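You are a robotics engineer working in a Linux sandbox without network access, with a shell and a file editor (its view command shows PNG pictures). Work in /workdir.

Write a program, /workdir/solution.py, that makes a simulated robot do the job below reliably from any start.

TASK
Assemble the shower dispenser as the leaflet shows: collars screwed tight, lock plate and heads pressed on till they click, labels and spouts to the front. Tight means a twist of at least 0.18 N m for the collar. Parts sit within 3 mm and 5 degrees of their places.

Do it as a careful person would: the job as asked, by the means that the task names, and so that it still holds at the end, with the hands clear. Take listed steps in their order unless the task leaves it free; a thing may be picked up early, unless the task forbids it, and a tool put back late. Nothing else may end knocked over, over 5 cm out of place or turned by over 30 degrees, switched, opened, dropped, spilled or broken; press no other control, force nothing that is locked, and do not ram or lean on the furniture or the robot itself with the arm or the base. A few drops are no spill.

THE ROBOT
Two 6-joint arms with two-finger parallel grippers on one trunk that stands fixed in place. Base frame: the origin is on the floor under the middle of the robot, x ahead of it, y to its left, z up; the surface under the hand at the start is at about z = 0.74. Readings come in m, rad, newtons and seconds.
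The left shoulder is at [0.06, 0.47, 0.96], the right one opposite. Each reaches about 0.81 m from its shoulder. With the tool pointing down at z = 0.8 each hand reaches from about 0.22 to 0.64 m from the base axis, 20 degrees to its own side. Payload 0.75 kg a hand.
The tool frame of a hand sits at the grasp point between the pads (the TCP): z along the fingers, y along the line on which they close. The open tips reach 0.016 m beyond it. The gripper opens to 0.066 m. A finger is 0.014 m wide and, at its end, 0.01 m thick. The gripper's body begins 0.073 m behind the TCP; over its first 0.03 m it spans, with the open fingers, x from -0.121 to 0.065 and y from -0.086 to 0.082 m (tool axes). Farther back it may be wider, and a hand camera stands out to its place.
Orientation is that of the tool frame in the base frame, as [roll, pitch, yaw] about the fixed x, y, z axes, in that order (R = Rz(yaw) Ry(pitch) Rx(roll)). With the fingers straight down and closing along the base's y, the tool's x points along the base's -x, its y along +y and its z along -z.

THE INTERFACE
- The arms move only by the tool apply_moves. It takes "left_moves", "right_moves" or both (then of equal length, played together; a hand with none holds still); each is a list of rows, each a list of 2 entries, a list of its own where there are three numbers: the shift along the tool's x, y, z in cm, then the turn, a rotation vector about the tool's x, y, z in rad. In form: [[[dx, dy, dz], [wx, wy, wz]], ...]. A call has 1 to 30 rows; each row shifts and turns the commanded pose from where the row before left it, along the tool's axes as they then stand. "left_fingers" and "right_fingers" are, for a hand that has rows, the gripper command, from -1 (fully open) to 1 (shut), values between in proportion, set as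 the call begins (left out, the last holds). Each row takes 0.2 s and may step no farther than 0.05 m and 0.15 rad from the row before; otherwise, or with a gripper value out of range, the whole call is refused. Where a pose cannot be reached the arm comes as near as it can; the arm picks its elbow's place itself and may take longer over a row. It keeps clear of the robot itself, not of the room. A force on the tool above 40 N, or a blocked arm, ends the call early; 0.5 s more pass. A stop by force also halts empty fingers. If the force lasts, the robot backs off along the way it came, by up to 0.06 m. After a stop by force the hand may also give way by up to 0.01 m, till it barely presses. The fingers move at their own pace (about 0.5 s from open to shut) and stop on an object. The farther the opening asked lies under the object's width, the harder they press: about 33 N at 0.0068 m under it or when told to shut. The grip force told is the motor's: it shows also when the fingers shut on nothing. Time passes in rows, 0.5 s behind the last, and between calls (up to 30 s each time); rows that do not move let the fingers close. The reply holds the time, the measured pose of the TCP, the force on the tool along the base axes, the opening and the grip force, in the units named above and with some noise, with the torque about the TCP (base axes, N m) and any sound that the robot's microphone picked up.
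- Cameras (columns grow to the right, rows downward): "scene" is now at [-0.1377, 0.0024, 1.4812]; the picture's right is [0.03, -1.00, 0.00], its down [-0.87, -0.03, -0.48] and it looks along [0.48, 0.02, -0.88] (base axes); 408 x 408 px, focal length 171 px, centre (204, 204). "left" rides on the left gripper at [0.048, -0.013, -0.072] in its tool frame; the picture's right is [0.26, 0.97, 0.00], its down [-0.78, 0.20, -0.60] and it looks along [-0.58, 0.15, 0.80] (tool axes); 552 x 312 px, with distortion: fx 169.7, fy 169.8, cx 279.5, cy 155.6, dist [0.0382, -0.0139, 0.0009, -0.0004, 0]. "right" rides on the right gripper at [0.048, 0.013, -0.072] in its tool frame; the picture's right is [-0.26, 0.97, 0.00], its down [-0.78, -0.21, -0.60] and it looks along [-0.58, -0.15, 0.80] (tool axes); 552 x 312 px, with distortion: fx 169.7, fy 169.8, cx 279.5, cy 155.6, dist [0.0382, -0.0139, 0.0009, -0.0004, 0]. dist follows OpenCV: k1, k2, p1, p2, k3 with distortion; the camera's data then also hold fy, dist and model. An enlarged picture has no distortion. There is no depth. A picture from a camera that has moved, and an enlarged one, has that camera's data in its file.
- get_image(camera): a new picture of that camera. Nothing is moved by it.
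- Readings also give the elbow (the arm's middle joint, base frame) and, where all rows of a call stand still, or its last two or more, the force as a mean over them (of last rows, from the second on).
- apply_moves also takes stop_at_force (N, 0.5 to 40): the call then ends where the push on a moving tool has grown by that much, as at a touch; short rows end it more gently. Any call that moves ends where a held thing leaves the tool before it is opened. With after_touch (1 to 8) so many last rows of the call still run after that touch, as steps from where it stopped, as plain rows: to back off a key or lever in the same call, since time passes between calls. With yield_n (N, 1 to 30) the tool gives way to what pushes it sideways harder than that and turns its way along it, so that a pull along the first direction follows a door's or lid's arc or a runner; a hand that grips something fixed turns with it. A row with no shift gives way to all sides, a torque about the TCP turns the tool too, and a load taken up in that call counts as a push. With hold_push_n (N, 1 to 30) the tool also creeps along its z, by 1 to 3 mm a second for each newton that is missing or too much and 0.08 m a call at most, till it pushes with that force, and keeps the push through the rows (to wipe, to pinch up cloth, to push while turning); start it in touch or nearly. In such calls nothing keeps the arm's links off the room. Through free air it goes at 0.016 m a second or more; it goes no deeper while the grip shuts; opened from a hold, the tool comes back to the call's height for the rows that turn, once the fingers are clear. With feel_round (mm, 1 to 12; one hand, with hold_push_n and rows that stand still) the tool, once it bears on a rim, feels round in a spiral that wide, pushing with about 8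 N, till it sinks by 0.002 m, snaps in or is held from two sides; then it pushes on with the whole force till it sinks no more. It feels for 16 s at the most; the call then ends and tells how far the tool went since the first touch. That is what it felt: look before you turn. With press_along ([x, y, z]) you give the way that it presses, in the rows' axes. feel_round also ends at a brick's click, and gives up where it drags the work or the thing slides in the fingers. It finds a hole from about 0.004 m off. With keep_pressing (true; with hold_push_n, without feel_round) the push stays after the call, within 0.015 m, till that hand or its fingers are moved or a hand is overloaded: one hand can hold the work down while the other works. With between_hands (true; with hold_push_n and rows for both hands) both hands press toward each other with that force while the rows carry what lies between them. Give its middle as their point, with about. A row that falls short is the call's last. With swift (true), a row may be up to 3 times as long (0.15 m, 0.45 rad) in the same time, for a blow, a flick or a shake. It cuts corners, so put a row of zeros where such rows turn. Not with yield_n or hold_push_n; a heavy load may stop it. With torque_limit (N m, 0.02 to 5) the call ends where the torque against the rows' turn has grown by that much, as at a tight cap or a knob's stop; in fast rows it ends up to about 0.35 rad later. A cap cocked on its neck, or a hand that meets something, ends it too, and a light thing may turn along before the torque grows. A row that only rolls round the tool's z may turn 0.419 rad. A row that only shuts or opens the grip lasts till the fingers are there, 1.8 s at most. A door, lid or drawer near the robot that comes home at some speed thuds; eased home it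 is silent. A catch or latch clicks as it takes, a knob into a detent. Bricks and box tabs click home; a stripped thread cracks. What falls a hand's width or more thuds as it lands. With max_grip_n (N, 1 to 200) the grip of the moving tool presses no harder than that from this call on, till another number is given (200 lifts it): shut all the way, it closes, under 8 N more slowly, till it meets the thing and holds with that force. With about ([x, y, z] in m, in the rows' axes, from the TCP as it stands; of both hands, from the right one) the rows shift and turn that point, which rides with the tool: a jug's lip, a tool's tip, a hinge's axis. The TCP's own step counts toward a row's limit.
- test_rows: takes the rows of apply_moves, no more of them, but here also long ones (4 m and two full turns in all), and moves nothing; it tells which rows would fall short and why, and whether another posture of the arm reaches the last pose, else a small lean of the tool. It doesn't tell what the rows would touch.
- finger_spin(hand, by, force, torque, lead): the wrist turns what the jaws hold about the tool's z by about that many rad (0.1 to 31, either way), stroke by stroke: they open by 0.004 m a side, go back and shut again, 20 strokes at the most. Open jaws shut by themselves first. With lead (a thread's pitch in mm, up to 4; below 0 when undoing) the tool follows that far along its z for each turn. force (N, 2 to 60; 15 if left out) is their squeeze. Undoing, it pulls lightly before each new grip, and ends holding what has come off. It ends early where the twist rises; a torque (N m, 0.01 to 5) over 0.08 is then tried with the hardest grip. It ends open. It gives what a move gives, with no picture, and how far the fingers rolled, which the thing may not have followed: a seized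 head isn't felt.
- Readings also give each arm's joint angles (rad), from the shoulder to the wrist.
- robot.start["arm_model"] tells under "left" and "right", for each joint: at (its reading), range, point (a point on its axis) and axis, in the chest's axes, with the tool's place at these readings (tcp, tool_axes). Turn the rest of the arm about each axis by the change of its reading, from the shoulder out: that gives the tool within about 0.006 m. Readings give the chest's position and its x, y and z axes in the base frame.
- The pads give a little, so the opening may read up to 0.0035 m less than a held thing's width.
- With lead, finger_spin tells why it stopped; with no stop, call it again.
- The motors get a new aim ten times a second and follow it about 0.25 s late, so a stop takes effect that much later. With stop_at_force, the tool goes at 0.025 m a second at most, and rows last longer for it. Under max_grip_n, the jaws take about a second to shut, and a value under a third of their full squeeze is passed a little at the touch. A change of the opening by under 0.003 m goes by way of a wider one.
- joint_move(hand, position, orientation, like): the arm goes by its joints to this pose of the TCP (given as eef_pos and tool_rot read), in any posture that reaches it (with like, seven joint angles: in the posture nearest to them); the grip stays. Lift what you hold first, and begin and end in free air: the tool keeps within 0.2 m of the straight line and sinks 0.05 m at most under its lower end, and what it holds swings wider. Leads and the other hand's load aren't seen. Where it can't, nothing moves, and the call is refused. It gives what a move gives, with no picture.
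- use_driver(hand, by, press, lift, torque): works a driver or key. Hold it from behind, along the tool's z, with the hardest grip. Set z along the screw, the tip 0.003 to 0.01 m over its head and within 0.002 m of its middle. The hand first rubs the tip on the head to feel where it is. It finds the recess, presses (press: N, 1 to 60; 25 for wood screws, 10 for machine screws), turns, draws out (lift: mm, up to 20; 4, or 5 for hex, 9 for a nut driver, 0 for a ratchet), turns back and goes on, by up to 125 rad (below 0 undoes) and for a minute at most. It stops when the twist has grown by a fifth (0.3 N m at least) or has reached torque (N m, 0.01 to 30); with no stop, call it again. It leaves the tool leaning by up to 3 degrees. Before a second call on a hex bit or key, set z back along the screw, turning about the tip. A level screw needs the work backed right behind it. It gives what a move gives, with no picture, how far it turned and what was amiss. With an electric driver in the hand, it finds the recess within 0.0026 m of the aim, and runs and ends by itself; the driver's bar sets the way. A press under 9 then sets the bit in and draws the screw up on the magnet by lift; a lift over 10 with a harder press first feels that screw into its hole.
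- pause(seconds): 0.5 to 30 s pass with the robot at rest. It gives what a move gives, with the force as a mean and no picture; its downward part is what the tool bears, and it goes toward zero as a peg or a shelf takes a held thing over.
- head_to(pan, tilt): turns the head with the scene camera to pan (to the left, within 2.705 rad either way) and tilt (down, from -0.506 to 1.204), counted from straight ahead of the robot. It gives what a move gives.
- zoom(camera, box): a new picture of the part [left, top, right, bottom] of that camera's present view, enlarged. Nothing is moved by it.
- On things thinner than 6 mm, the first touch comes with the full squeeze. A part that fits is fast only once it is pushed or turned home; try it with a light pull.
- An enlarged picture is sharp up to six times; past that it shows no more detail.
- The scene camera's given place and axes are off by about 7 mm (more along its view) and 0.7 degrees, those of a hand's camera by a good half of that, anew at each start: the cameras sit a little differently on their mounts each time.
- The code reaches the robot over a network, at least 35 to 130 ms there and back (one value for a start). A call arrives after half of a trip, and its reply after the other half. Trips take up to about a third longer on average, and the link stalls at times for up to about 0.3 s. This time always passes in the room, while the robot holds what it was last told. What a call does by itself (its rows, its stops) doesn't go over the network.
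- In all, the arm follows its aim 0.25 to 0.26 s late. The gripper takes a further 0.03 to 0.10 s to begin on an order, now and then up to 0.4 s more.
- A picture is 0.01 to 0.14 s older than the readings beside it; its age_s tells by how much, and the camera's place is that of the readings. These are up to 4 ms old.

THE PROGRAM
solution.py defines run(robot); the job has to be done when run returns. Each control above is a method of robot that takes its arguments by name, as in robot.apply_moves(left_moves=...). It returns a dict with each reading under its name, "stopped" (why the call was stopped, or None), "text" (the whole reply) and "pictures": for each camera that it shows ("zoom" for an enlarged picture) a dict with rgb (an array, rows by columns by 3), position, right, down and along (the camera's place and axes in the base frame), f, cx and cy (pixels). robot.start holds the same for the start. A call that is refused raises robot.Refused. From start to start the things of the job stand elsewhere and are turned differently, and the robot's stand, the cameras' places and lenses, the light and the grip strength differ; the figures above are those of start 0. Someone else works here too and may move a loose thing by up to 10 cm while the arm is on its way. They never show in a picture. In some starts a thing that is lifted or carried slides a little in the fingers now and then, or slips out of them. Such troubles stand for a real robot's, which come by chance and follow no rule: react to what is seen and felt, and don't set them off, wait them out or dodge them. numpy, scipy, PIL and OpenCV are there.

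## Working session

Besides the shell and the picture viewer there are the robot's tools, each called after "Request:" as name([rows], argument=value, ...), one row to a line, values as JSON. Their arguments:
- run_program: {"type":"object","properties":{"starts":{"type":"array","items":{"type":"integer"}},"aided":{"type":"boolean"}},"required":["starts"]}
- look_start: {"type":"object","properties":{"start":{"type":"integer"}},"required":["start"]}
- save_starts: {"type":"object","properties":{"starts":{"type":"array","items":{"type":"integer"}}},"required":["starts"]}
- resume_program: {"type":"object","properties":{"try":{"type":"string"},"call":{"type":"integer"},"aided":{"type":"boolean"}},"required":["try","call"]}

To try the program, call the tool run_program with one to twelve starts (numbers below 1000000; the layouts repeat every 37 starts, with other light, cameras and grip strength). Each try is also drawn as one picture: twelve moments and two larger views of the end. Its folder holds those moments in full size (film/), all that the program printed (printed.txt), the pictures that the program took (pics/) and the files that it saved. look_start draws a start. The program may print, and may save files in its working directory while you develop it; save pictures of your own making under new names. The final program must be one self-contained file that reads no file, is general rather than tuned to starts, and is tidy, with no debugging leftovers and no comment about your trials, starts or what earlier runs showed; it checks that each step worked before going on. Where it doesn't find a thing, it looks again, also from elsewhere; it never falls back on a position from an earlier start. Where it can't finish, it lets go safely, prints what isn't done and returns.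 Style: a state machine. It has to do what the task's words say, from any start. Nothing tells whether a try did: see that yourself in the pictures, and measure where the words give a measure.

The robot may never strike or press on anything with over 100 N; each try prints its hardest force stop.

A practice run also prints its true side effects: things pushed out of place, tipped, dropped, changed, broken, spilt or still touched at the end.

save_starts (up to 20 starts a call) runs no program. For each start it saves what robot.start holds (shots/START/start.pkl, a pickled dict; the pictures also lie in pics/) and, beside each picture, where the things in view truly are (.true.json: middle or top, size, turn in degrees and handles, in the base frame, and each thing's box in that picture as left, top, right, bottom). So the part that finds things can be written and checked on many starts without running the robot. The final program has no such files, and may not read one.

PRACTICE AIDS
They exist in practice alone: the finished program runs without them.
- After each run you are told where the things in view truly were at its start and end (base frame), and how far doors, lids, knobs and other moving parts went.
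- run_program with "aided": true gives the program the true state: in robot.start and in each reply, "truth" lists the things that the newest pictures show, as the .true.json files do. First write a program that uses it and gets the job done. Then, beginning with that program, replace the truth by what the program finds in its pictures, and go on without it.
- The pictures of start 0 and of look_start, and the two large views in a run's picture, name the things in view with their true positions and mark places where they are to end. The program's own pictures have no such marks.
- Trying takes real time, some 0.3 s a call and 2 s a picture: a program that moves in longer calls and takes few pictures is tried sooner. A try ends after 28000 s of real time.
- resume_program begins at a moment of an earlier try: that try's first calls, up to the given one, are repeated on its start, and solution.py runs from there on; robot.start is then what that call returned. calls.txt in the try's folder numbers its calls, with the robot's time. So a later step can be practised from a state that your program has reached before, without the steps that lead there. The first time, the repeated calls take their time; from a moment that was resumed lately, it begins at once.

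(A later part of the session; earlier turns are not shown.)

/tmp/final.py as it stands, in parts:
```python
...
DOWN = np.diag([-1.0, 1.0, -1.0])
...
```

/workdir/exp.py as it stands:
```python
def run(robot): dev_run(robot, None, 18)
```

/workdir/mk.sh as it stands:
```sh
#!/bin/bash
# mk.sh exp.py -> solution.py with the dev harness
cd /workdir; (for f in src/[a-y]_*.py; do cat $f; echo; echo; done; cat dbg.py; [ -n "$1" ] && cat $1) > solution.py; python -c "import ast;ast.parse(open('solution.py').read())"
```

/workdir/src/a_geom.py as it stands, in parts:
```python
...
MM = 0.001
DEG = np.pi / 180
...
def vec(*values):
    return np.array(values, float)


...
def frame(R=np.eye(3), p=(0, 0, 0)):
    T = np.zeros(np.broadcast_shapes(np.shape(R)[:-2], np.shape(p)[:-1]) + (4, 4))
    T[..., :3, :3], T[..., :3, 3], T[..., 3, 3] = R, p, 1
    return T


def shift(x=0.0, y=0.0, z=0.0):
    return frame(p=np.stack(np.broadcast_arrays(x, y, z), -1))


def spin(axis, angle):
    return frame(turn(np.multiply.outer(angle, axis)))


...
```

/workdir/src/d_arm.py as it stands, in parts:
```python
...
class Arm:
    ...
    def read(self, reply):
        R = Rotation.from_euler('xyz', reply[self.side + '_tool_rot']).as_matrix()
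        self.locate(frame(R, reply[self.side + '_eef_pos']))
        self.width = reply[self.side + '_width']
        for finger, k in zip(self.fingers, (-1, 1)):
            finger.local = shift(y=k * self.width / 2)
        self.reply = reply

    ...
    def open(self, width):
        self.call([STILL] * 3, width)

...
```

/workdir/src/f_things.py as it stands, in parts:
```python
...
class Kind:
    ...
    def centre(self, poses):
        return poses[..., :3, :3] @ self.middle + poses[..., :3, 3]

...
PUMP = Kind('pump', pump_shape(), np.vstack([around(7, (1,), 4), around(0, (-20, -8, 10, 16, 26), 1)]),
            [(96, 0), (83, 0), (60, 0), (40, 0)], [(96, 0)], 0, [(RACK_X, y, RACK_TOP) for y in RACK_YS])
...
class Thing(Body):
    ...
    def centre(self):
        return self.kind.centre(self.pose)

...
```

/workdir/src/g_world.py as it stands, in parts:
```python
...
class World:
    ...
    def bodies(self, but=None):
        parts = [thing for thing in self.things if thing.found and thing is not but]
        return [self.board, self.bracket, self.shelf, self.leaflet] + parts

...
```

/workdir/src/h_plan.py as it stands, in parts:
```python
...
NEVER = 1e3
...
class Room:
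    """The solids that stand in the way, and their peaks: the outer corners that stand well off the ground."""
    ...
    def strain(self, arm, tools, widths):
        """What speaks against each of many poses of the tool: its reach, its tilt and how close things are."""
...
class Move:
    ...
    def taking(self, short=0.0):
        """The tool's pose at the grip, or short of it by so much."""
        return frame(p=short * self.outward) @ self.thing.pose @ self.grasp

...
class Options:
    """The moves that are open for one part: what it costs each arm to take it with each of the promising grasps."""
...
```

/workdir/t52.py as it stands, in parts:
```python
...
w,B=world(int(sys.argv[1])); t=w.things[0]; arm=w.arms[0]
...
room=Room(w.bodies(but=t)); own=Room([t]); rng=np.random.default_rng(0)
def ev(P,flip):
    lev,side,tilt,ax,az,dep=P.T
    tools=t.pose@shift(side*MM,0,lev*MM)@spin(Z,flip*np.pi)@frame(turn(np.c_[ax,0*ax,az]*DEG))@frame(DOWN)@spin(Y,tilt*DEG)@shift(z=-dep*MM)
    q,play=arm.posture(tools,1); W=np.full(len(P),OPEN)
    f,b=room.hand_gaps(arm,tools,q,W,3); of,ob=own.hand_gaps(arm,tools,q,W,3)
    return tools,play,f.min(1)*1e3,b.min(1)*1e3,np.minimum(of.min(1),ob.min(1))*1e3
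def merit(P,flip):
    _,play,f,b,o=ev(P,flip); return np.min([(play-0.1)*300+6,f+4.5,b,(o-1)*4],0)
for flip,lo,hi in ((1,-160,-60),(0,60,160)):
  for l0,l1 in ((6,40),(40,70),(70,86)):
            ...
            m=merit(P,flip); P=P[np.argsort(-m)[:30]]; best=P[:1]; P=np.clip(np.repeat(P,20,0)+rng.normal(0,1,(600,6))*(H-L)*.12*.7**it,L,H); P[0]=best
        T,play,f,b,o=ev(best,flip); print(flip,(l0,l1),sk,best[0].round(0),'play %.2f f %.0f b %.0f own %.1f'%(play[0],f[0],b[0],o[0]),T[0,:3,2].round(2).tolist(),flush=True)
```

```bash
cd /workdir; cat /tmp/t13a.out /tmp/t13b.out | grep -v skip | sort -n | sed 's/ ([lr] [-0-9]* [0-9.]*)//g; s/\[[^]]*\] //' | cut -c1-150
```

```text
0 blL0.1 orL2.9 grL8.5* grL4.0* grL0.0 puL0.9 puL0.9 puL1.7 coR0.7 coR0.8 coR1.0 plR0.8 heR0.4 heR1.2 heR4.2 58s
1 grL0.0 blL1.7 orL4.0 puL0.9 puL1.7 puL2.4 coR0.6 coR0.7 coR0.8 plR0.8 heR0.2 heR0.4 heR0.5 28s
2 blL0.0 grL0.0 orL7.9* orL3.1 puL0.8 puL0.9 puL0.9 coR0.7 coR1.7 coR3.1 plL1.1 heR0.2 heR1.9 heR3.5* heL0.9 45s
3 blL1.3 orL3.6 grL10.5* grL2.8 puL1.2 puL1.9 puL3.1 coR0.3 coR0.4 coR0.7 plR1.3 heR0.4 heR0.5 heR1.6 40s
4 grL0.3 orL0.7 blL1.4 puL0.8 puL0.8 puL0.8 coR0.3 coR1.3 coR2.5 plL0.5 heR0.1 heR1.5 heR5.4* heR2.9 36s
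5 grL0.0 blL0.3 orL0.4 puL0.8 puL0.8 puL1.7 coR0.2 coR1.4 coR2.5 plR2.0 heR0.2 heR1.1 heR4.2* heR1.8 33s
6 grL1.4 blR1.7 orL9.8* orL3.9* orL0.0 puL0.8 puL0.9 puL1.2 coR1.1 coR2.1 coR3.6 plL1.7 heR0.6 heR5.5 heR4.5* heL1.7 47s
7 grL0.0 blL1.1 orL1.9 puL0.8 puL1.3 puL2.3 coR0.4 coR0.6 coR1.7 plR1.4 heR1.1 heR0.5 heR1.8 22s
8 orL0.0 grL1.4 blL8.1* blL3.1 puL0.8 puL0.9 puL1.2 coR0.9 coR2.4 coR2.5 plL1.7 heR0.7 heR2.6 heR5.2* heL1.4 41s
9 grL0.0 blL1.7 orL2.3 puL0.8 puL1.2 puL2.3 coR0.9 coR0.9 coR1.0 plR0.5 heR0.2 heR0.3 heR0.6 23s
10 grL0.1 blL0.7 orL0.8 puL0.8 puL0.8 puL1.7 coR0.7 coR0.8 coR1.0 plR0.8 heR0.1 heR0.4 heR0.7 24s
11 grL0.0 blL1.4 orL7.2* orL3.1 puL0.8 puL0.9 puL0.9 coR1.7 coL2.4 coL2.9 plL1.3 heR3.1 heR4.5* heL0.1 37s
12 orL0.0 grL0.1 blL0.2 puL0.8 puL0.8 puL0.8 coR0.7 coR1.7 coR3.1 plL1.1 heR0.3 heR2.9 21s
13 blL0.8 grL1.7 orR2.0 puL1.2 puL1.9 puL3.1 coR0.3 coR0.3 coR0.9 plR1.3 heR0.4 heR0.6 heR0.6 21s
14 orL0.1 grL0.2 blL1.2 puL1.2 puL1.2 puL1.5 coR1.7 coR2.7 coR5.5 plL5.2 heR1.1 heR4.3* heR1.9 heR5.6* heL2.2 69s
15 grL0.1 blL0.1 orL1.9 puL0.8 puL1.3 puL2.3 coR0.3 coR0.6 coR1.7 plR1.5 heR0.2 heR0.3 heR5.9* heR0.9 33s
16 grL0.0 blR0.1 orL0.2 puL0.8 puL0.8 puL1.2 coR0.3 coR0.9 coR1.7 plL1.3 heR0.3 heR1.0 heR4.7 31s
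17 blL0.0 orL1.4 grL8.9* grL4.0 puL0.9 puL0.9 puL0.9 coL0.6 coR0.9 coR2.6 plL0.5 heR0.9 heL2.2 heR3.9* heL0.6 48s
18 blL0.0 grL1.4 orL8.3* orL4.0 puL0.8 puL0.9 puL0.9 coR0.9 coR1.0 coR2.2 plL0.5 heR0.0 heR0.3 heR1.6 54s
19 blR0.1 grL0.4 orL4.2 puL0.8 puL1.3 puL2.3 coR0.4 coR0.6 coR1.7 plR1.4 heR0.2 heR0.3 heR1.8 25s
20 orL0.0 grL0.1 blL0.1 puL0.8 puL0.8 puL1.2 coR0.9 coR2.5 coR3.5 plL1.6 heR0.6 heR5.5 heR4.5* heL1.7 49s
21 blL1.0 orL2.8 NONE(green bottle [271. 167.  34.]) puL1.2 puL2.0 puL3.1 coR0.2 coR0.4 coR0.9 plR1.3 heR0.5 heR0.6 heR0.8 27s
22 grL0.0 blL0.0 orL0.1 puL0.8 puL0.8 puL0.8 coR1.7 coL2.1 coL2.7 plL1.3 heR1.6 heR3.1* heL0.6 heR2.9* heL0.4 57s
23 grL0.0 blL0.4 orL1.9 puL0.8 puL0.8 puL1.7 coR0.7 coR0.8 coR1.0 plR0.8 heR0.1 heR0.4 heR0.7 32s
24 blL0.0 grL0.1 orL1.5 puL0.9 puL0.9 puL0.9 coL0.6 coR0.8 coL1.8 plL0.5 heR0.9 heL2.3 heR9.3* heL0.6 47s
25 orL0.0 grL0.0 blL0.1 puL0.8 puL0.8 puL0.9 coR0.4 coR0.6 coR1.7 plL1.0 heR0.2 heR0.3 heR3.5 37s
26 blL0.8 grL1.2 orL2.7 puL1.2 puL1.9 puL3.1 coR0.4 coR0.4 coR0.9 plR1.3 heR0.4 heR0.6 heR0.6 25s
27 grL0.0 blL0.1 orL0.6 puL0.9 puL0.9 puL1.2 coR0.3 coR1.0 coR1.7 plL1.3 heR0.3 heR0.7 heR5.2* heL1.2 52s
28 blL0.1 orL1.0 grL7.6* grL0.0 puL0.9 puL0.9 puL1.2 coR0.3 coR0.9 coR1.8 plL1.3 heR0.3 heR0.4 heR3.9* heR1.3 41s
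29 grL0.0 blR0.0 orL12.4* orL6.3* orR0.5 puL0.9 puL1.7 puL2.4 coR0.6 coR0.8 coR0.8 plR0.8 heR0.2 heR0.4 heR0.5 55s
30 grL0.0 blL0.3 orL1.9 puL0.8 puL1.3 puL2.3 coR0.4 coR0.6 coR1.7 plR1.4 heR0.2 heR0.3 heR1.8 21s
31 blL0.0 grL0.5 orL1.1 puL0.8 puL0.8 puL1.2 coR1.1 coR1.3 coR2.1 plR0.5 heR0.0 heR0.7 heR2.9 30s
32 blL0.0 grL0.0 orL0.3 puL0.8 puL0.8 puL1.7 coR0.2 coR1.4 coR2.5 plR2.0 heR0.2 heR1.1 heR4.2* heR1.8 32s
33 blL0.0 grL0.0 orL1.4 puL0.9 puL0.9 puL0.9 coR1.0 coR1.8 coR2.0 plL0.5 heR0.3 heR0.3 heR2.8 34s
34 grL0.0 orL0.4 blL1.4 puL0.8 puL0.8 puL0.9 coR0.4 coR0.5 coR1.7 plL1.0 heR0.3 heR0.4 heR1.4 23s
35 grR0.2 orL1.6 blL1.7 puL0.8 puL1.2 puL2.3 coR0.8 coR1.1 coR1.3 plR0.5 heR0.3 heR0.3 heR0.6 27s
36 grL0.1 blL0.2 orL0.4 puL0.8 puL0.8 puL1.2 coR0.2 coR0.9 coR1.7 plL1.3 heR0.3 heR0.5 heR2.9 22s
```

```bash
cd /workdir; cat > t56.py <<'E'
exec(open('t52.py').read().split('for flip,lo')[0])
for flip,lo,hi in ((1,-160,-50),(0,50,160)):
  for l0,l1 in ((30,65),(65,86)):
    for sk in (12,20,30):
        L=vec(l0,-20,lo,-sk,-sk,8); H=vec(l1,20,hi,sk,sk,12)
        P=rng.uniform(L,H,(4000,6))
        for it in range(10):
            m=merit(P,flip); P=P[np.argsort(-m)[:30]]; best=P[:1]; P=np.clip(np.repeat(P,20,0)+rng.normal(0,1,(600,6))*(H-L)*.12*.75**it,L,H); P[0]=best
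        T,play,f,b,o=ev(best,flip); print(flip,(l0,l1),sk,best[0].round(0),'play %.2f f %.0f b %.0f own %.1f'%(play[0],f[0],b[0],o[0]),T[0,:3,2].round(2).tolist(),flush=True)
# closed fingertip reach
for p in [(250,130,25),(270,132,35),(270,132,55),(285,135,50),(300,140,55),(300,140,70),(270,165,62),(290,170,72),(270,200,35),(290,205,45),(250,195,25)]:
    n=20000; R=spin(Z,rng.uniform(-1.6,.6,n))@spin(Y,-rng.uniform(20,80,n)*DEG)@frame(DOWN)@spin(Z,rng.uniform(-3.2,3.2,n))
    T=frame(p=vec(*p)*MM)@R@shift(z=-14*MM); c=room.strain(arm,T,0.0); k=c.argmin(); print(p,'%.1f'%c[k],(c<NEVER).sum(),T[k,:3,2].round(2).tolist(),T[k,:3,0].round(2).tolist())
E
time python t56.py 21
```

```text
1 (30, 65) 12 [  64.    8. -100.   12.  -12.    9.] play 0.08 f 7 b -3 own 5.5 [0.59, -0.12, -0.8]
1 (30, 65) 20 [ 64.  -2. -96.  15. -19.  11.] play 0.09 f 11 b -1 own 1.5 [0.53, -0.25, -0.81]
1 (30, 65) 30 [ 63.  13. -80. -14. -30.  12.] play 0.12 f 15 b 3 own 1.7 [0.37, -0.46, -0.8]
1 (65, 86) 12 [  86.    3. -107.   12.  -12.   11.] play 0.09 f 21 b 1 own 2.2 [0.69, -0.12, -0.72]
1 (65, 86) 20 [  86.    5. -105.   19.  -18.    8.] play 0.21 f 21 b 3 own 1.8 [0.64, -0.26, -0.72]
1 (65, 86) 30 [ 86.  20. -92.  11. -30.   9.] play 0.10 f 34 b 6 own 2.7 [0.46, -0.42, -0.78]
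0 (30, 65) 12 [ 65.  20. 102. -12. -11.  10.] play 0.24 f 7 b -3 own 6.6 [0.62, -0.1, -0.78]
0 (30, 65) 20 [ 61.  14.  97. -20. -20.  12.] play 0.20 f 13 b 0 own 2.8 [0.52, -0.27, -0.81]
0 (30, 65) 30 [ 59.  20.  82.  -2. -30.  12.] play 0.11 f 18 b 3 own 3.2 [0.35, -0.43, -0.83]
0 (65, 86) 12 [ 69.  20. 104. -12. -11.  10.] play 0.28 f 8 b -3 own 6.5 [0.64, -0.11, -0.76]
0 (65, 86) 20 [ 81.  18.  96. -17. -20.  12.] play 0.11 f 24 b 2 own 6.4 [0.52, -0.27, -0.81]
0 (65, 86) 30 [ 66.  20.  91. -16. -24.  11.] play 0.14 f 22 b 2 own 2.6 [0.44, -0.32, -0.84]
(250, 130, 25) 1000.0 0 [0.13, -0.97, -0.19] [-0.45, -0.23, 0.86]
(270, 132, 35) 1000.0 0 [0.82, 0.11, -0.56] [0.44, 0.51, 0.74]
(270, 132, 55) 1000.0 0 [0.47, -0.83, -0.31] [0.74, 0.56, -0.38]
(285, 135, 50) 1000.0 0 [0.88, 0.37, -0.29] [0.38, -0.93, -0.04]
(300, 140, 55) 1000.0 0 [0.73, -0.39, -0.56] [0.68, 0.49, 0.55]
(300, 140, 70) 1000.0 0 [0.65, -0.64, -0.42] [-0.19, 0.4, -0.9]
(270, 165, 62) 2.3 2 [0.38, -0.41, -0.83] [0.92, 0.13, 0.36]
(290, 170, 72) 2.2 24 [0.44, -0.51, -0.74] [-0.8, 0.17, -0.58]
(270, 200, 35) 1000.0 0 [0.57, -0.63, -0.53] [0.81, 0.33, 0.48]
(290, 205, 45) 1000.0 0 [0.06, -0.92, -0.38] [0.59, 0.34, -0.73]
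(250, 195, 25) 1000.0 0 [0.56, 0.23, -0.79] [0.57, -0.81, 0.16]
real	0m27.438s
user	0m46.694s
sys	0m2.130s
```

```bash
cd /workdir; cat > t57.py <<'E'
exec(open('t52.py').read().split('for flip,lo')[0])
pumps=[p for p in w.things if p.kind is PUMP]
for k in range(1,4):
    for p in sorted(pumps,key=lambda p:p.centre[1])[:k]: p.found=False
    o=Options(w,t); print(k,'taking',o.taking.min())
room=Room(w.bodies(but=t))
for flip,lo,hi in ((1,-160,-50),(0,50,160)):
  for l0,l1 in ((30,65),(65,84)):
    for sk in (12,20):
        L=vec(l0,-20,lo,-sk,-sk,8); H=vec(l1,18,hi,sk,sk,12)
        P=rng.uniform(L,H,(4000,6))
        for it in range(10):
            m=merit(P,flip); P=P[np.argsort(-m)[:30]]; best=P[:1]; P=np.clip(np.repeat(P,20,0)+rng.normal(0,1,(600,6))*(H-L)*.12*.75**it,L,H); P[0]=best
        T,play,f,b,o=ev(best,flip); print(flip,(l0,l1),sk,best[0].round(0),'play %.2f f %.0f b %.0f own %.1f'%(play[0],f[0],b[0],o[0]),T[0,:3,2].round(2).tolist(),flush=True)
E
time python t57.py 21
```

```text
1 taking 1000.0
2 taking 1000.0
3 taking 1000.0
1 (30, 65) 12 [  51.   18. -111.    7.   -3.   12.] play 0.23 f 2 b 2 own 8.2 [0.73, 0.05, -0.68]
1 (30, 65) 20 [  30.   18. -104.    9.   -3.   12.] play 0.28 f -1 b 2 own 7.6 [0.64, 0.03, -0.77]
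1 (65, 84) 12 [ 71.  18. -99.   8. -12.  12.] play 0.09 f 11 b 2 own 7.6 [0.58, -0.11, -0.81]
1 (65, 84) 20 [  83.   18. -103.   20.  -10.   12.] play 0.11 f 16 b 6 own 4.8 [0.62, -0.12, -0.77]
0 (30, 65) 12 [ 62.  18. 102. -12.  -7.  12.] play 0.09 f 8 b 2 own 7.1 [0.61, -0.04, -0.79]
0 (30, 65) 20 [ 50.  17. 107. -18. -10.   9.] play 0.27 f 0 b 5 own 3.9 [0.67, -0.13, -0.73]
0 (65, 84) 12 [ 84.   2. 107. -12. -12.  11.] play 0.10 f 20 b 4 own 2.2 [0.69, -0.12, -0.72]
0 (65, 84) 20 [ 84.   4. 107. -13. -19.   8.] play 0.17 f 20 b 5 own 2.9 [0.68, -0.25, -0.69]
real	0m9.583s
user	0m15.640s
sys	0m0.728s
```

```bash
cd /workdir; mkdir -p bak/s13; cp src/*.py bak/s13/; ./mk.sh exp.py; rm -rf runs/02[0-9]_start*/L*.pkl
```

```text
(no output)
```

Request:
run_program(starts=[1022,1025,1029,1031,1034,1035,1020,1013,1028,1036,1005,1023], aided=false)

```text
start 1022: the program ran to its end; ended at 1149 s after 944 calls; force stops 0; side effects: none; picture: runs/039_start1022/film.png
truly, at the start (base frame, m): shampoo bottle middle [0.378, 0.115, 0.803], turned 172.0 degrees; pump middle [0.465, 0.29, 0.816], turned -90.0 degrees; conditioner bottle middle [0.37, 0.234, 0.803], turned 108.0 degrees; pump middle [0.465, 0.23, 0.816], turned -90.0 degrees; body wash bottle middle [0.233, 0.33, 0.803], turned 73.0 degrees; pump middle [0.465, 0.17, 0.816], turned -90.0 degrees; collar middle [0.29, -0.205, 0.758], turned -90.0 degrees; pump head middle [0.441, -0.225, 0.772], turned -90.0 degrees; collar middle [0.29, -0.265, 0.758], turned -90.0 degrees; pump head middle [0.441, -0.285, 0.772], turned -90.0 degrees; collar middle [0.29, -0.325, 0.758], turned -90.0 degrees; pump head middle [0.441, -0.345, 0.772], turned -90.0 degrees; lock plate middle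 [0.46, -0.04, 0.766], turned -90.0 degrees; dispenser bracket middle [0.295, -0.01, 0.806], turned -90.0 degrees; dispenser parts board middle [0.365, -0.01, 0.792], turned -90.0 degrees; leaflet middle [0.69, 0.031, 0.873], turned -103.0 degrees
truly, at the end (base frame, m): shampoo bottle middle [0.295, 0.055, 0.811], turned -90.0 degrees; pump middle [0.296, -0.073, 0.836], turned -76.0 degrees; conditioner bottle middle [0.296, -0.008, 0.811], turned -90.0 degrees; pump middle [0.295, 0.055, 0.836], turned 61.0 degrees; body wash bottle middle [0.295, -0.073, 0.811], turned -90.0 degrees; pump middle [0.296, -0.008, 0.836], turned -79.0 degrees; collar middle [0.295, -0.073, 0.862], turned 125.0 degrees; pump head middle [0.281, 0.055, 0.896], turned -90.0 degrees; collar middle [0.296, -0.008, 0.862], turned -150.0 degrees; pump head middle [0.282, -0.074, 0.896], turned -88.0 degrees; collar middle [0.295, 0.055, 0.862], turned 8.0 degrees; pump head middle [0.282, -0.008, 0.896], turned -90.0 degrees; lock plate middle [0.296, -0.009, 0.854], turned 90.0 degrees; yellow cloth middle [0.369, 0.515, 0.746]
The dispenser is assembled.

start 1025: the program ran to its end; ended at 1536 s after 1262 calls; force stops 0; side effects: none; picture: runs/039_start1025/film.png
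truly, at the start (base frame, m): shampoo bottle middle [0.484, 0.023, 0.803], turned 18.0 degrees; pump middle [0.565, 0.24, 0.816], turned -90.0 degrees; conditioner bottle middle [0.524, 0.311, 0.803], turned 176.0 degrees; pump middle [0.565, 0.18, 0.816], turned -90.0 degrees; body wash bottle middle [0.423, 0.252, 0.803], turned 71.0 degrees; pump middle [0.565, 0.12, 0.816], turned -90.0 degrees; collar middle [0.39, -0.255, 0.758], turned -90.0 degrees; pump head middle [0.541, -0.275, 0.772], turned -90.0 degrees; collar middle [0.379, -0.312, 0.758], turned 163.0 degrees; pump head middle [0.541, -0.335, 0.772], turned -90.0 degrees; collar middle [0.39, -0.375, 0.758], turned -90.0 degrees; pump head middle [0.541, -0.395, 0.772], turned -90.0 degrees; lock plate middle [0.56, -0.09, 0.766], turned -90.0 degrees; dispenser bracket middle [0.395, -0.06, 0.806], turned -90.0 degrees; yellow cloth middle [0.469, 0.465, 0.746]; dispenser parts board middle [0.465, -0.06, 0.792], turned -90.0 degrees
truly, at the end (base frame, m): shampoo bottle middle [0.397, 0.005, 0.811], turned -90.0 degrees; pump middle [0.397, 0.006, 0.836], turned 165.0 degrees; conditioner bottle middle [0.397, -0.059, 0.811], turned -90.0 degrees; pump middle [0.396, -0.123, 0.836], turned -134.0 degrees; body wash bottle middle [0.397, -0.123, 0.811], turned -90.0 degrees; pump middle [0.397, -0.06, 0.836], turned -73.0 degrees; collar middle [0.397, 0.005, 0.862], turned -53.0 degrees; pump head middle [0.383, 0.006, 0.896], turned -91.0 degrees; collar middle [0.397, -0.123, 0.862], turned -40.0 degrees; pump head middle [0.383, -0.124, 0.896], turned -88.0 degrees; collar middle [0.397, -0.059, 0.862], turned 108.0 degrees; pump head middle [0.383, -0.06, 0.896], turned -89.0 degrees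; lock plate middle [0.397, -0.059, 0.854], turned -90.0 degrees
Trouble: the pump is not to be made out in the fingers.
Trouble: the plate does not go into its place.
Trouble: the plate does not go into its place.
The dispenser is assembled.

start 1029: the program ran to its end; ended at 1181 s after 999 calls; force stops 0; side effects: none; picture: runs/039_start1029/film.png
truly, at the start (base frame, m): shampoo bottle middle [0.471, 0.32, 0.803], turned 11.0 degrees; pump middle [0.565, 0.29, 0.816], turned -90.0 degrees; conditioner bottle middle [0.349, 0.163, 0.803], turned 93.0 degrees; pump middle [0.565, 0.23, 0.816], turned -90.0 degrees; body wash bottle middle [0.486, 0.116, 0.803], turned -23.0 degrees; pump middle [0.565, 0.17, 0.816], turned -90.0 degrees; collar middle [0.407, -0.208, 0.758], turned -79.0 degrees; pump head middle [0.541, -0.225, 0.772], turned -90.0 degrees; collar middle [0.39, -0.265, 0.758], turned -90.0 degrees; pump head middle [0.541, -0.285, 0.772], turned -90.0 degrees; collar middle [0.39, -0.325, 0.758], turned -90.0 degrees; pump head middle [0.541, -0.345, 0.772], turned -90.0 degrees; lock plate middle [0.56, -0.04, 0.766], turned -90.0 degrees; dispenser bracket middle [0.395, -0.01, 0.806], turned -90.0 degrees; dispenser parts board middle [0.465, -0.01, 0.792], turned -90.0 degrees
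truly, at the end (base frame, m): shampoo bottle middle [0.397, 0.054, 0.811], turned -90.0 degrees; pump middle [0.397, -0.009, 0.836], turned -51.0 degrees; conditioner bottle middle [0.397, -0.009, 0.811], turned -90.0 degrees; body wash bottle middle [0.397, -0.073, 0.811], turned -90.0 degrees; pump middle [0.397, -0.073, 0.836], turned -166.0 degrees; collar middle [0.397, -0.073, 0.862], turned 105.0 degrees; pump head middle [0.383, -0.009, 0.896], turned -90.0 degrees; collar middle [0.397, -0.009, 0.862], turned -131.0 degrees; pump head middle [0.383, -0.074, 0.896], turned -89.0 degrees; collar middle [0.397, 0.054, 0.862], turned -13.0 degrees; pump head middle [0.382, 0.054, 0.896], turned -90.0 degrees; lock plate middle [0.396, -0.009, 0.854], turned -90.0 degrees
The dispenser is assembled.

start 1031: the program ran to its end; ended at 1448 s after 1062 calls; force stops 0; side effects: none; picture: runs/039_start1031/film.png
truly, at the start (base frame, m): shampoo bottle middle [0.372, 0.397, 0.803], turned -98.0 degrees; pump middle [0.565, 0.34, 0.816], turned -90.0 degrees; conditioner bottle middle [0.352, 0.258, 0.803], turned -1.0 degrees; pump middle [0.565, 0.28, 0.816], turned -90.0 degrees; body wash bottle middle [0.465, 0.23, 0.803], turned 69.0 degrees; pump middle [0.565, 0.22, 0.816], turned -90.0 degrees; collar middle [0.39, -0.155, 0.758], turned -90.0 degrees; pump head middle [0.541, -0.175, 0.772], turned -90.0 degrees; collar middle [0.39, -0.215, 0.758], turned -90.0 degrees; pump head middle [0.541, -0.235, 0.772], turned -90.0 degrees; collar middle [0.39, -0.275, 0.758], turned -90.0 degrees; pump head middle [0.541, -0.295, 0.772], turned -90.0 degrees; lock plate middle [0.56, 0.01, 0.766], turned -90.0 degrees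; dispenser bracket middle [0.395, 0.04, 0.806], turned -90.0 degrees; dispenser parts board middle [0.465, 0.04, 0.792], turned -90.0 degrees
truly, at the end (base frame, m): shampoo bottle middle [0.397, 0.104, 0.811], turned -90.0 degrees; conditioner bottle middle [0.398, 0.04, 0.811], turned -90.0 degrees; pump middle [0.397, 0.039, 0.836], turned -165.0 degrees; body wash bottle middle [0.397, -0.025, 0.811], turned -90.0 degrees; pump middle [0.398, -0.025, 0.836], turned -170.0 degrees; collar middle [0.397, 0.104, 0.862], turned -8.0 degrees; pump head middle [0.384, -0.026, 0.896], turned -89.0 degrees; collar middle [0.397, -0.025, 0.862], turned 21.0 degrees; pump head middle [0.384, 0.103, 0.896], turned -91.0 degrees; collar middle [0.398, 0.04, 0.862], turned -130.0 degrees; pump head middle [0.383, 0.039, 0.896], turned -89.0 degrees; lock plate middle [0.397, 0.039, 0.854], turned -90.0 degrees
The dispenser is assembled.

start 1034: the program ran to its end; ended at 1228 s after 997 calls; force stops 0; side effects: none; picture: runs/039_start1034/film.png
truly, at the start (base frame, m): shampoo bottle middle [0.382, -0.09, 0.803], turned 65.0 degrees; pump middle [0.465, 0.24, 0.816], turned -90.0 degrees; conditioner bottle middle [0.405, 0.159, 0.803], turned 66.0 degrees; body wash bottle middle [0.255, 0.129, 0.803], turned 161.0 degrees; pump middle [0.465, 0.12, 0.816], turned -90.0 degrees; collar middle [0.301, -0.242, 0.758], turned 151.0 degrees; pump head middle [0.441, -0.275, 0.772], turned -90.0 degrees; collar middle [0.304, -0.312, 0.758], turned 82.0 degrees; pump head middle [0.441, -0.335, 0.772], turned -90.0 degrees; collar middle [0.29, -0.375, 0.758], turned -90.0 degrees; pump head middle [0.441, -0.395, 0.772], turned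 -90.0 degrees; lock plate middle [0.46, -0.09, 0.766], turned -90.0 degrees; dispenser bracket middle [0.295, -0.06, 0.806], turned -90.0 degrees; dispenser parts board middle [0.365, -0.06, 0.792], turned -90.0 degrees; leaflet middle [0.681, -0.134, 0.873], turned -93.0 degrees
truly, at the end (base frame, m): shampoo bottle middle [0.296, 0.006, 0.811], turned -90.0 degrees; pump middle [0.297, -0.121, 0.836], turned 18.0 degrees; conditioner bottle middle [0.296, -0.058, 0.811], turned -90.0 degrees; pump middle [0.296, -0.057, 0.836], turned -43.0 degrees; body wash bottle middle [0.296, -0.122, 0.811], turned -90.0 degrees; collar middle [0.296, 0.006, 0.862], turned -127.0 degrees; pump head middle [0.283, -0.122, 0.896], turned -90.0 degrees; collar middle [0.296, -0.122, 0.862], turned 88.0 degrees; pump head middle [0.283, -0.057, 0.896], turned -91.0 degrees; collar middle [0.296, -0.058, 0.862], turned -81.0 degrees; pump head middle [0.282, 0.006, 0.896], turned -91.0 degrees; lock plate middle [0.296, -0.058, 0.854], turned -90.0 degrees; yellow cloth middle [0.369, 0.465, 0.746]
The dispenser is assembled.

start 1035: the program ran to its end; ended at 1509 s after 1183 calls; force stops 0; side effects: none; picture: runs/039_start1035/film.png
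truly, at the start (base frame, m): shampoo bottle middle [0.301, 0.34, 0.803], turned 33.0 degrees; pump middle [0.515, 0.34, 0.816], turned -90.0 degrees; conditioner bottle middle [0.431, 0.245, 0.803], turned -127.0 degrees; pump middle [0.515, 0.28, 0.816], turned -90.0 degrees; body wash bottle middle [0.411, 0.334, 0.803], turned 84.0 degrees; pump middle [0.515, 0.22, 0.816], turned -90.0 degrees; collar middle [0.34, -0.155, 0.758], turned -90.0 degrees; pump head middle [0.491, -0.175, 0.772], turned -90.0 degrees; collar middle [0.355, -0.224, 0.758], turned 0.0 degrees; pump head middle [0.501, -0.247, 0.761], turned 86.0 degrees; collar middle [0.34, -0.275, 0.758], turned -90.0 degrees; pump head middle [0.491, -0.295, 0.772], turned -90.0 degrees; lock plate middle [0.51, 0.01, 0.766], turned -90.0 degrees; dispenser bracket middle [0.345, 0.04, 0.806], turned -90.0 degrees; dispenser parts board middle [0.415, 0.04, 0.792], turned -90.0 degrees; yellow cloth middle [0.419, 0.565, 0.746]
truly, at the end (base frame, m): shampoo bottle middle [0.347, 0.103, 0.811], turned -90.0 degrees; pump middle [0.346, -0.025, 0.836], turned -1.0 degrees; conditioner bottle middle [0.347, 0.039, 0.811], turned -90.0 degrees; pump middle [0.347, 0.038, 0.836], turned -105.0 degrees; body wash bottle middle [0.346, -0.025, 0.811], turned -90.0 degrees; pump middle [0.348, 0.103, 0.836], turned -138.0 degrees; collar middle [0.347, 0.103, 0.862], turned 5.0 degrees; pump head middle [0.333, -0.025, 0.896], turned -90.0 degrees; collar middle [0.346, -0.025, 0.862], turned 168.0 degrees; pump head middle [0.334, 0.103, 0.896], turned -90.0 degrees; collar middle [0.347, 0.039, 0.862], turned -8.0 degrees; pump head middle [0.333, 0.038, 0.896], turned -90.0 degrees; lock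 plate middle [0.347, 0.039, 0.854], turned -90.0 degrees; yellow cloth middle [0.419, 0.565, 0.746]
Trouble: the plate does not go into its place.
The dispenser is assembled.

start 1020: the program ran to its end; ended at 279 s after 229 calls; force stops 0; side effects: none; picture: runs/039_start1020/film.png
truly, at the start (base frame, m): shampoo bottle middle [0.666, 0.107, 0.784], turned 104.0 degrees; pump middle [0.565, 0.24, 0.816], turned -90.0 degrees; conditioner bottle middle [0.5, 0.104, 0.803], turned 175.0 degrees; pump middle [0.565, 0.18, 0.816], turned -90.0 degrees; body wash bottle middle [0.359, 0.248, 0.803], turned 99.0 degrees; collar middle [0.39, -0.255, 0.758], turned -90.0 degrees; pump head middle [0.541, -0.275, 0.772], turned -90.0 degrees; collar middle [0.4, -0.308, 0.758], turned -146.0 degrees; pump head middle [0.541, -0.335, 0.772], turned -90.0 degrees; collar middle [0.39, -0.375, 0.758], turned -90.0 degrees; pump head middle [0.541, -0.395, 0.772], turned -90.0 degrees; lock plate middle [0.56, -0.09, 0.766], turned -90.0 degrees; dispenser bracket middle [0.395, -0.06, 0.806], turned -90.0 degrees; dispenser parts board middle [0.465, -0.06, 0.792], turned -90.0 degrees; yellow cloth middle [0.469, 0.465, 0.746]; leaflet middle [0.783, -0.106, 0.873], turned -93.0 degrees
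truly, at the end (base frame, m): shampoo bottle middle [0.666, 0.107, 0.784], turned 104.0 degrees; pump middle [0.565, 0.24, 0.816], turned -90.0 degrees; conditioner bottle middle [0.396, -0.061, 0.811], turned -90.0 degrees; pump middle [0.565, 0.18, 0.816], turned -90.0 degrees; body wash bottle middle [0.395, -0.125, 0.811], turned -90.0 degrees; pump middle [0.565, 0.12, 0.816], turned -90.0 degrees; collar middle [0.39, -0.255, 0.758], turned -90.0 degrees; pump head middle [0.541, -0.275, 0.772], turned -90.0 degrees; collar middle [0.4, -0.308, 0.758], turned -146.0 degrees; pump head middle [0.541, -0.335, 0.772], turned -90.0 degrees; collar middle [0.39, -0.375, 0.758], turned -90.0 degrees; pump head middle [0.541, -0.395, 0.772], turned -90.0 degrees; lock plate middle [0.56, -0.09, 0.766], turned -90.0 degrees
Not done: green bottle, pump in the green bottle, pump in the blue bottle, pump in the orange bottle, collar on the green bottle, collar on the blue bottle, collar on the orange bottle, lock plate, head on the pump in the green bottle, head on the pump in the blue bottle, head on the pump in the orange bottle.

start 1013: the program ran to its end; ended at 1968 s after 1431 calls; force stops 0; side effects: none; picture: runs/039_start1013/film.png
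truly, at the start (base frame, m): shampoo bottle middle [0.525, 0.389, 0.803], turned 111.0 degrees; conditioner bottle middle [0.551, 0.268, 0.803], turned -147.0 degrees; body wash bottle middle [0.368, 0.465, 0.803], turned 118.0 degrees; collar middle [0.44, -0.105, 0.758], turned -90.0 degrees; pump head middle [0.591, -0.125, 0.772], turned -90.0 degrees; collar middle [0.44, -0.165, 0.758], turned -90.0 degrees; pump head middle [0.591, -0.185, 0.772], turned -90.0 degrees; collar middle [0.44, -0.225, 0.758], turned -90.0 degrees; pump head middle [0.591, -0.245, 0.772], turned -90.0 degrees; lock plate middle [0.61, 0.06, 0.766], turned -90.0 degrees; dispenser bracket middle [0.445, 0.09, 0.806], turned -90.0 degrees; dispenser parts board middle [0.515, 0.09, 0.792], turned -90.0 degrees; yellow cloth middle [0.519, 0.615, 0.746]
truly, at the end (base frame, m): shampoo bottle middle [0.447, 0.152, 0.811], turned -90.0 degrees; conditioner bottle middle [0.447, 0.088, 0.811], turned -90.0 degrees; pump middle [0.446, 0.026, 0.836], turned -139.0 degrees; body wash bottle middle [0.446, 0.025, 0.811], turned -90.0 degrees; collar middle [0.446, 0.025, 0.862], turned 65.0 degrees; pump head middle [0.432, 0.026, 0.896], turned -90.0 degrees; collar middle [0.447, 0.088, 0.862], turned 147.0 degrees; pump head middle [0.433, 0.088, 0.896], turned -90.0 degrees; pump head middle [0.433, 0.153, 0.896], turned -90.0 degrees; lock plate middle [0.447, 0.089, 0.854], turned -90.0 degrees
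Trouble: the fingers have met something beside the head.
The dispenser is assembled.

start 1028: the program ran to its end; ended at 1315 s after 1079 calls; force stops 0; side effects: none; picture: runs/039_start1028/film.png
truly, at the start (base frame, m): shampoo bottle middle [0.307, 0.161, 0.803], turned -110.0 degrees; pump middle [0.515, 0.24, 0.816], turned -90.0 degrees; conditioner bottle middle [0.263, -0.087, 0.803], turned 121.0 degrees; pump middle [0.515, 0.18, 0.816], turned -90.0 degrees; body wash bottle middle [0.656, 0.191, 0.765], turned 74.0 degrees; pump middle [0.515, 0.12, 0.816], turned -90.0 degrees; collar middle [0.34, -0.255, 0.758], turned -90.0 degrees; pump head middle [0.491, -0.275, 0.772], turned -90.0 degrees; collar middle [0.34, -0.315, 0.758], turned -90.0 degrees; pump head middle [0.491, -0.335, 0.772], turned -90.0 degrees; collar middle [0.334, -0.363, 0.758], turned 104.0 degrees; pump head middle [0.491, -0.395, 0.772], turned -90.0 degrees; lock plate middle [0.51, -0.09, 0.766], turned -90.0 degrees; dispenser bracket middle [0.345, -0.06, 0.806], turned -90.0 degrees; dispenser parts board middle [0.415, -0.06, 0.792], turned -90.0 degrees; leaflet middle [0.753, -0.077, 0.873], turned -87.0 degrees
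truly, at the end (base frame, m): shampoo bottle middle [0.346, 0.005, 0.811], turned -90.0 degrees; pump middle [0.346, -0.122, 0.836], turned -30.0 degrees; conditioner bottle middle [0.346, -0.058, 0.811], turned -90.0 degrees; body wash bottle middle [0.346, -0.123, 0.811], turned -90.0 degrees; pump middle [0.346, -0.059, 0.836], turned -136.0 degrees; collar middle [0.346, -0.058, 0.862], turned 126.0 degrees; pump head middle [0.333, 0.006, 0.896], turned -90.0 degrees; collar middle [0.346, 0.005, 0.862], turned -128.0 degrees; pump head middle [0.332, -0.122, 0.896], turned -90.0 degrees; collar middle [0.346, -0.123, 0.862], turned -146.0 degrees; pump head middle [0.333, -0.059, 0.896], turned -89.0 degrees; lock plate middle [0.346, -0.059, 0.854], turned -90.0 degrees
The dispenser is assembled.

start 1036: the program ran to its end; ended at 1379 s after 1050 calls; force stops 0; side effects: none; picture: runs/039_start1036/film.png
truly, at the start (base frame, m): shampoo bottle middle [0.586, 0.184, 0.765], turned -156.0 degrees; pump middle [0.465, 0.29, 0.816], turned -90.0 degrees; conditioner bottle middle [0.334, 0.373, 0.803], turned 80.0 degrees; pump middle [0.465, 0.23, 0.816], turned -90.0 degrees; body wash bottle middle [0.249, 0.365, 0.803], turned 38.0 degrees; pump middle [0.465, 0.17, 0.816], turned -90.0 degrees; collar middle [0.29, -0.205, 0.758], turned -90.0 degrees; pump head middle [0.478, -0.24, 0.758], turned 104.0 degrees; collar middle [0.29, -0.265, 0.758], turned -90.0 degrees; pump head middle [0.441, -0.285, 0.772], turned -90.0 degrees; collar middle [0.29, -0.325, 0.758], turned -90.0 degrees; pump head middle [0.441, -0.345, 0.772], turned -90.0 degrees; lock plate middle [0.46, -0.04, 0.766], turned -90.0 degrees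; dispenser bracket middle [0.295, -0.01, 0.806], turned -90.0 degrees; dispenser parts board middle [0.365, -0.01, 0.792], turned -90.0 degrees; leaflet middle [0.708, 0.022, 0.873], turned -98.0 degrees
truly, at the end (base frame, m): shampoo bottle middle [0.296, 0.054, 0.811], turned -90.0 degrees; pump middle [0.296, -0.01, 0.836], turned -29.0 degrees; conditioner bottle middle [0.296, -0.01, 0.811], turned -90.0 degrees; pump middle [0.297, 0.053, 0.836], turned 32.0 degrees; body wash bottle middle [0.296, -0.075, 0.811], turned -90.0 degrees; pump middle [0.297, -0.075, 0.836], turned 148.0 degrees; collar middle [0.296, -0.075, 0.862], turned 156.0 degrees; pump head middle [0.283, 0.053, 0.896], turned -90.0 degrees; collar middle [0.296, -0.01, 0.862], turned 64.0 degrees; pump head middle [0.283, -0.075, 0.896], turned -88.0 degrees; collar middle [0.296, 0.054, 0.862], turned -8.0 degrees; pump head middle [0.282, -0.01, 0.896], turned -90.0 degrees; lock plate middle [0.297, -0.011, 0.854], turned 90.0 degrees; yellow cloth middle [0.369, 0.515, 0.746]
Trouble: something is in the way of the pump.
The dispenser is assembled.

start 1005: the program ran to its end; ended at 1480 s after 1153 calls; force stops 0; side effects: none; picture: runs/039_start1005/film.png
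truly, at the start (base frame, m): shampoo bottle middle [0.501, 0.301, 0.803], turned 143.0 degrees; pump middle [0.565, 0.39, 0.816], turned -90.0 degrees; conditioner bottle middle [0.479, -0.029, 0.803], turned 81.0 degrees; body wash bottle middle [0.668, 0.258, 0.777], turned -178.0 degrees; pump middle [0.565, 0.27, 0.816], turned -90.0 degrees; collar middle [0.378, -0.106, 0.758], turned -176.0 degrees; pump head middle [0.541, -0.125, 0.772], turned -90.0 degrees; collar middle [0.372, -0.163, 0.758], turned 120.0 degrees; pump head middle [0.541, -0.185, 0.772], turned -90.0 degrees; collar middle [0.39, -0.225, 0.758], turned -90.0 degrees; lock plate middle [0.56, 0.06, 0.766], turned -90.0 degrees; dispenser bracket middle [0.395, 0.09, 0.806], turned -90.0 degrees; dispenser parts board middle [0.465, 0.09, 0.792], turned -90.0 degrees; yellow cloth middle [0.469, 0.615, 0.746]
truly, at the end (base frame, m): shampoo bottle middle [0.397, 0.153, 0.811], turned -90.0 degrees; pump middle [0.396, 0.025, 0.836], turned 29.0 degrees; conditioner bottle middle [0.397, 0.089, 0.811], turned -90.0 degrees; body wash bottle middle [0.396, 0.025, 0.811], turned -91.0 degrees; collar middle [0.397, 0.089, 0.862], turned -112.0 degrees; pump head middle [0.384, 0.089, 0.896], turned -90.0 degrees; collar middle [0.396, 0.025, 0.862], turned 171.0 degrees; pump head middle [0.382, 0.152, 0.896], turned -87.0 degrees; pump head middle [0.383, 0.025, 0.896], turned -90.0 degrees; lock plate middle [0.396, 0.089, 0.854], turned -90.0 degrees
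Trouble: the part has slipped in the left hand.
The dispenser is assembled.

start 1023: the program ran to its end; ended at 1299 s after 981 calls; force stops 0; side effects: none; picture: runs/039_start1023/film.png
truly, at the start (base frame, m): shampoo bottle middle [0.338, 0.41, 0.803], turned 25.0 degrees; pump middle [0.465, 0.44, 0.816], turned -90.0 degrees; conditioner bottle middle [0.373, 0.138, 0.803], turned -100.0 degrees; pump middle [0.465, 0.38, 0.816], turned -90.0 degrees; body wash bottle middle [0.518, 0.451, 0.803], turned -174.0 degrees; pump middle [0.465, 0.32, 0.816], turned -90.0 degrees; collar middle [0.29, -0.055, 0.758], turned -90.0 degrees; pump head middle [0.441, -0.075, 0.772], turned -90.0 degrees; collar middle [0.29, -0.115, 0.758], turned -90.0 degrees; collar middle [0.288, -0.184, 0.758], turned -18.0 degrees; pump head middle [0.436, -0.204, 0.758], turned -139.0 degrees; lock plate middle [0.46, 0.11, 0.766], turned -90.0 degrees; dispenser bracket middle [0.295, 0.14, 0.806], turned -90.0 degrees; dispenser parts board middle [0.365, 0.14, 0.792], turned -90.0 degrees; leaflet middle [0.7, 0.141, 0.873], turned -81.0 degrees; yellow cloth middle [0.369, 0.665, 0.746]
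truly, at the end (base frame, m): shampoo bottle middle [0.297, 0.202, 0.811], turned -90.0 degrees; pump middle [0.297, 0.202, 0.836], turned -121.0 degrees; conditioner bottle middle [0.296, 0.139, 0.811], turned -90.0 degrees; pump middle [0.296, 0.075, 0.836], turned -74.0 degrees; body wash bottle middle [0.296, 0.075, 0.811], turned -90.0 degrees; pump middle [0.297, 0.139, 0.836], turned 28.0 degrees; collar middle [0.296, 0.139, 0.862], turned 35.0 degrees; pump head middle [0.283, 0.139, 0.896], turned -91.0 degrees; collar middle [0.297, 0.202, 0.862], turned 51.0 degrees; pump head middle [0.282, 0.075, 0.896], turned -91.0 degrees; collar middle [0.296, 0.075, 0.862], turned 64.0 degrees; pump head middle [0.283, 0.203, 0.896], turned -91.0 degrees; lock plate middle [0.296, 0.138, 0.854], turned -90.0 degrees; yellow cloth middle [0.369, 0.665, 0.746]
The dispenser is assembled.
```

```bash
cd /workdir && ls && wc -l src/*.py && cat mk.sh ov.sh f.sh && ls -d runs/039* 2>/dev/null || ls -d */039* 
```

```text
C.pkl
D.json
H0.pkl
HL.pkl
HV.pkl
SC.pkl
SH.pkl
SH2.pkl
WS.pkl
bak
bundle.out
bundle.py
ch.pkl
crop.py
dbg.py
dev.py
dims.py
e1.py
e2.py
e3.py
e4.py
e5.py
e6.py
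ed.py
exp.py
exp_tilt.py
explib.py
f.sh
hs.py
hv.py
lay.py
lg.sh
mk.sh
mont.py
old
old_chain.py
ov.py
ov.sh
pc.py
pics
prof
prof.py
runs
sheet.py
shh.py
shots
shp.py
shv.py
solution.py
src
start0
t1.py
t10.py
t11.py
t12.py
t13.py
t14.py
t15.py
t16.py
t17.py
t18.py
t19.py
t2.py
t20.py
t21.py
t22.py
t23.py
t24.py
t25.py
t26.py
t27.py
t28.py
t29.py
t3.py
t30.py
t31.py
t32.py
t33.py
t34.py
t35.py
t36.py
t37.py
t38.py
t39.py
t4.out
t4.py
t40.py
t41.py
t42.py
t43.py
t44.py
t45.py
t46.py
t47.py
t48.py
t49.py
t5.py
t50.py
t51.py
t52.py
t53.py
t54.py
t55.py
t56.py
t57.py
t5b.py
t6.py
t7.py
t8.py
t9.py
v
   253 src/a_geom.py
   263 src/b_view.py
    46 src/c_arm.py
   224 src/d_arm.py
   121 src/e_models.py
   366 src/f_things.py
   327 src/g_world.py
   417 src/h_plan.py
   402 src/i_skills.py
   226 src/j_job.py
  2645 total
#!/bin/bash
# mk.sh exp.py -> solution.py with the dev harness
cd /workdir; (for f in src/[a-y]_*.py; do cat $f; echo; echo; done; cat dbg.py; [ -n "$1" ] && cat $1) > solution.py; python -c "import ast;ast.parse(open('solution.py').read())"
#!/bin/bash
for r in "$@"; do echo "== $r"; grep "STATE\|TROUBLE\|END" runs/$r/log.txt | awk '{ if ($3=="STATE") printf "%s ", substr($4,1,4); else printf "\n%s\n", substr($0,1,140)}'; done
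#!/bin/bash
# f.sh run_start from to [width]: plain log lines
awk -v a=$2 -v b=$3 '{ if (match($0,/^\[[0-9]+/)) n=substr($0,2,RLENGTH-1)+0; if (n>=a && n<=b) print }' /workdir/runs/$1/log.txt | sed 's/  */ /g; s/\[ /[/g; s/apply_moves //; s/ [0-9]*s\]/]/; s/{.[a-z]*_fingers.: [-0-9.]*} //; s/; the commanded pose.*//' | cut -c1-${4:-200}
runs/039_start1005
runs/039_start1013
runs/039_start1020
runs/039_start1022
runs/039_start1023
runs/039_start1025
runs/039_start1028
runs/039_start1029
runs/039_start1031
runs/039_start1034
runs/039_start1035
runs/039_start1036
```

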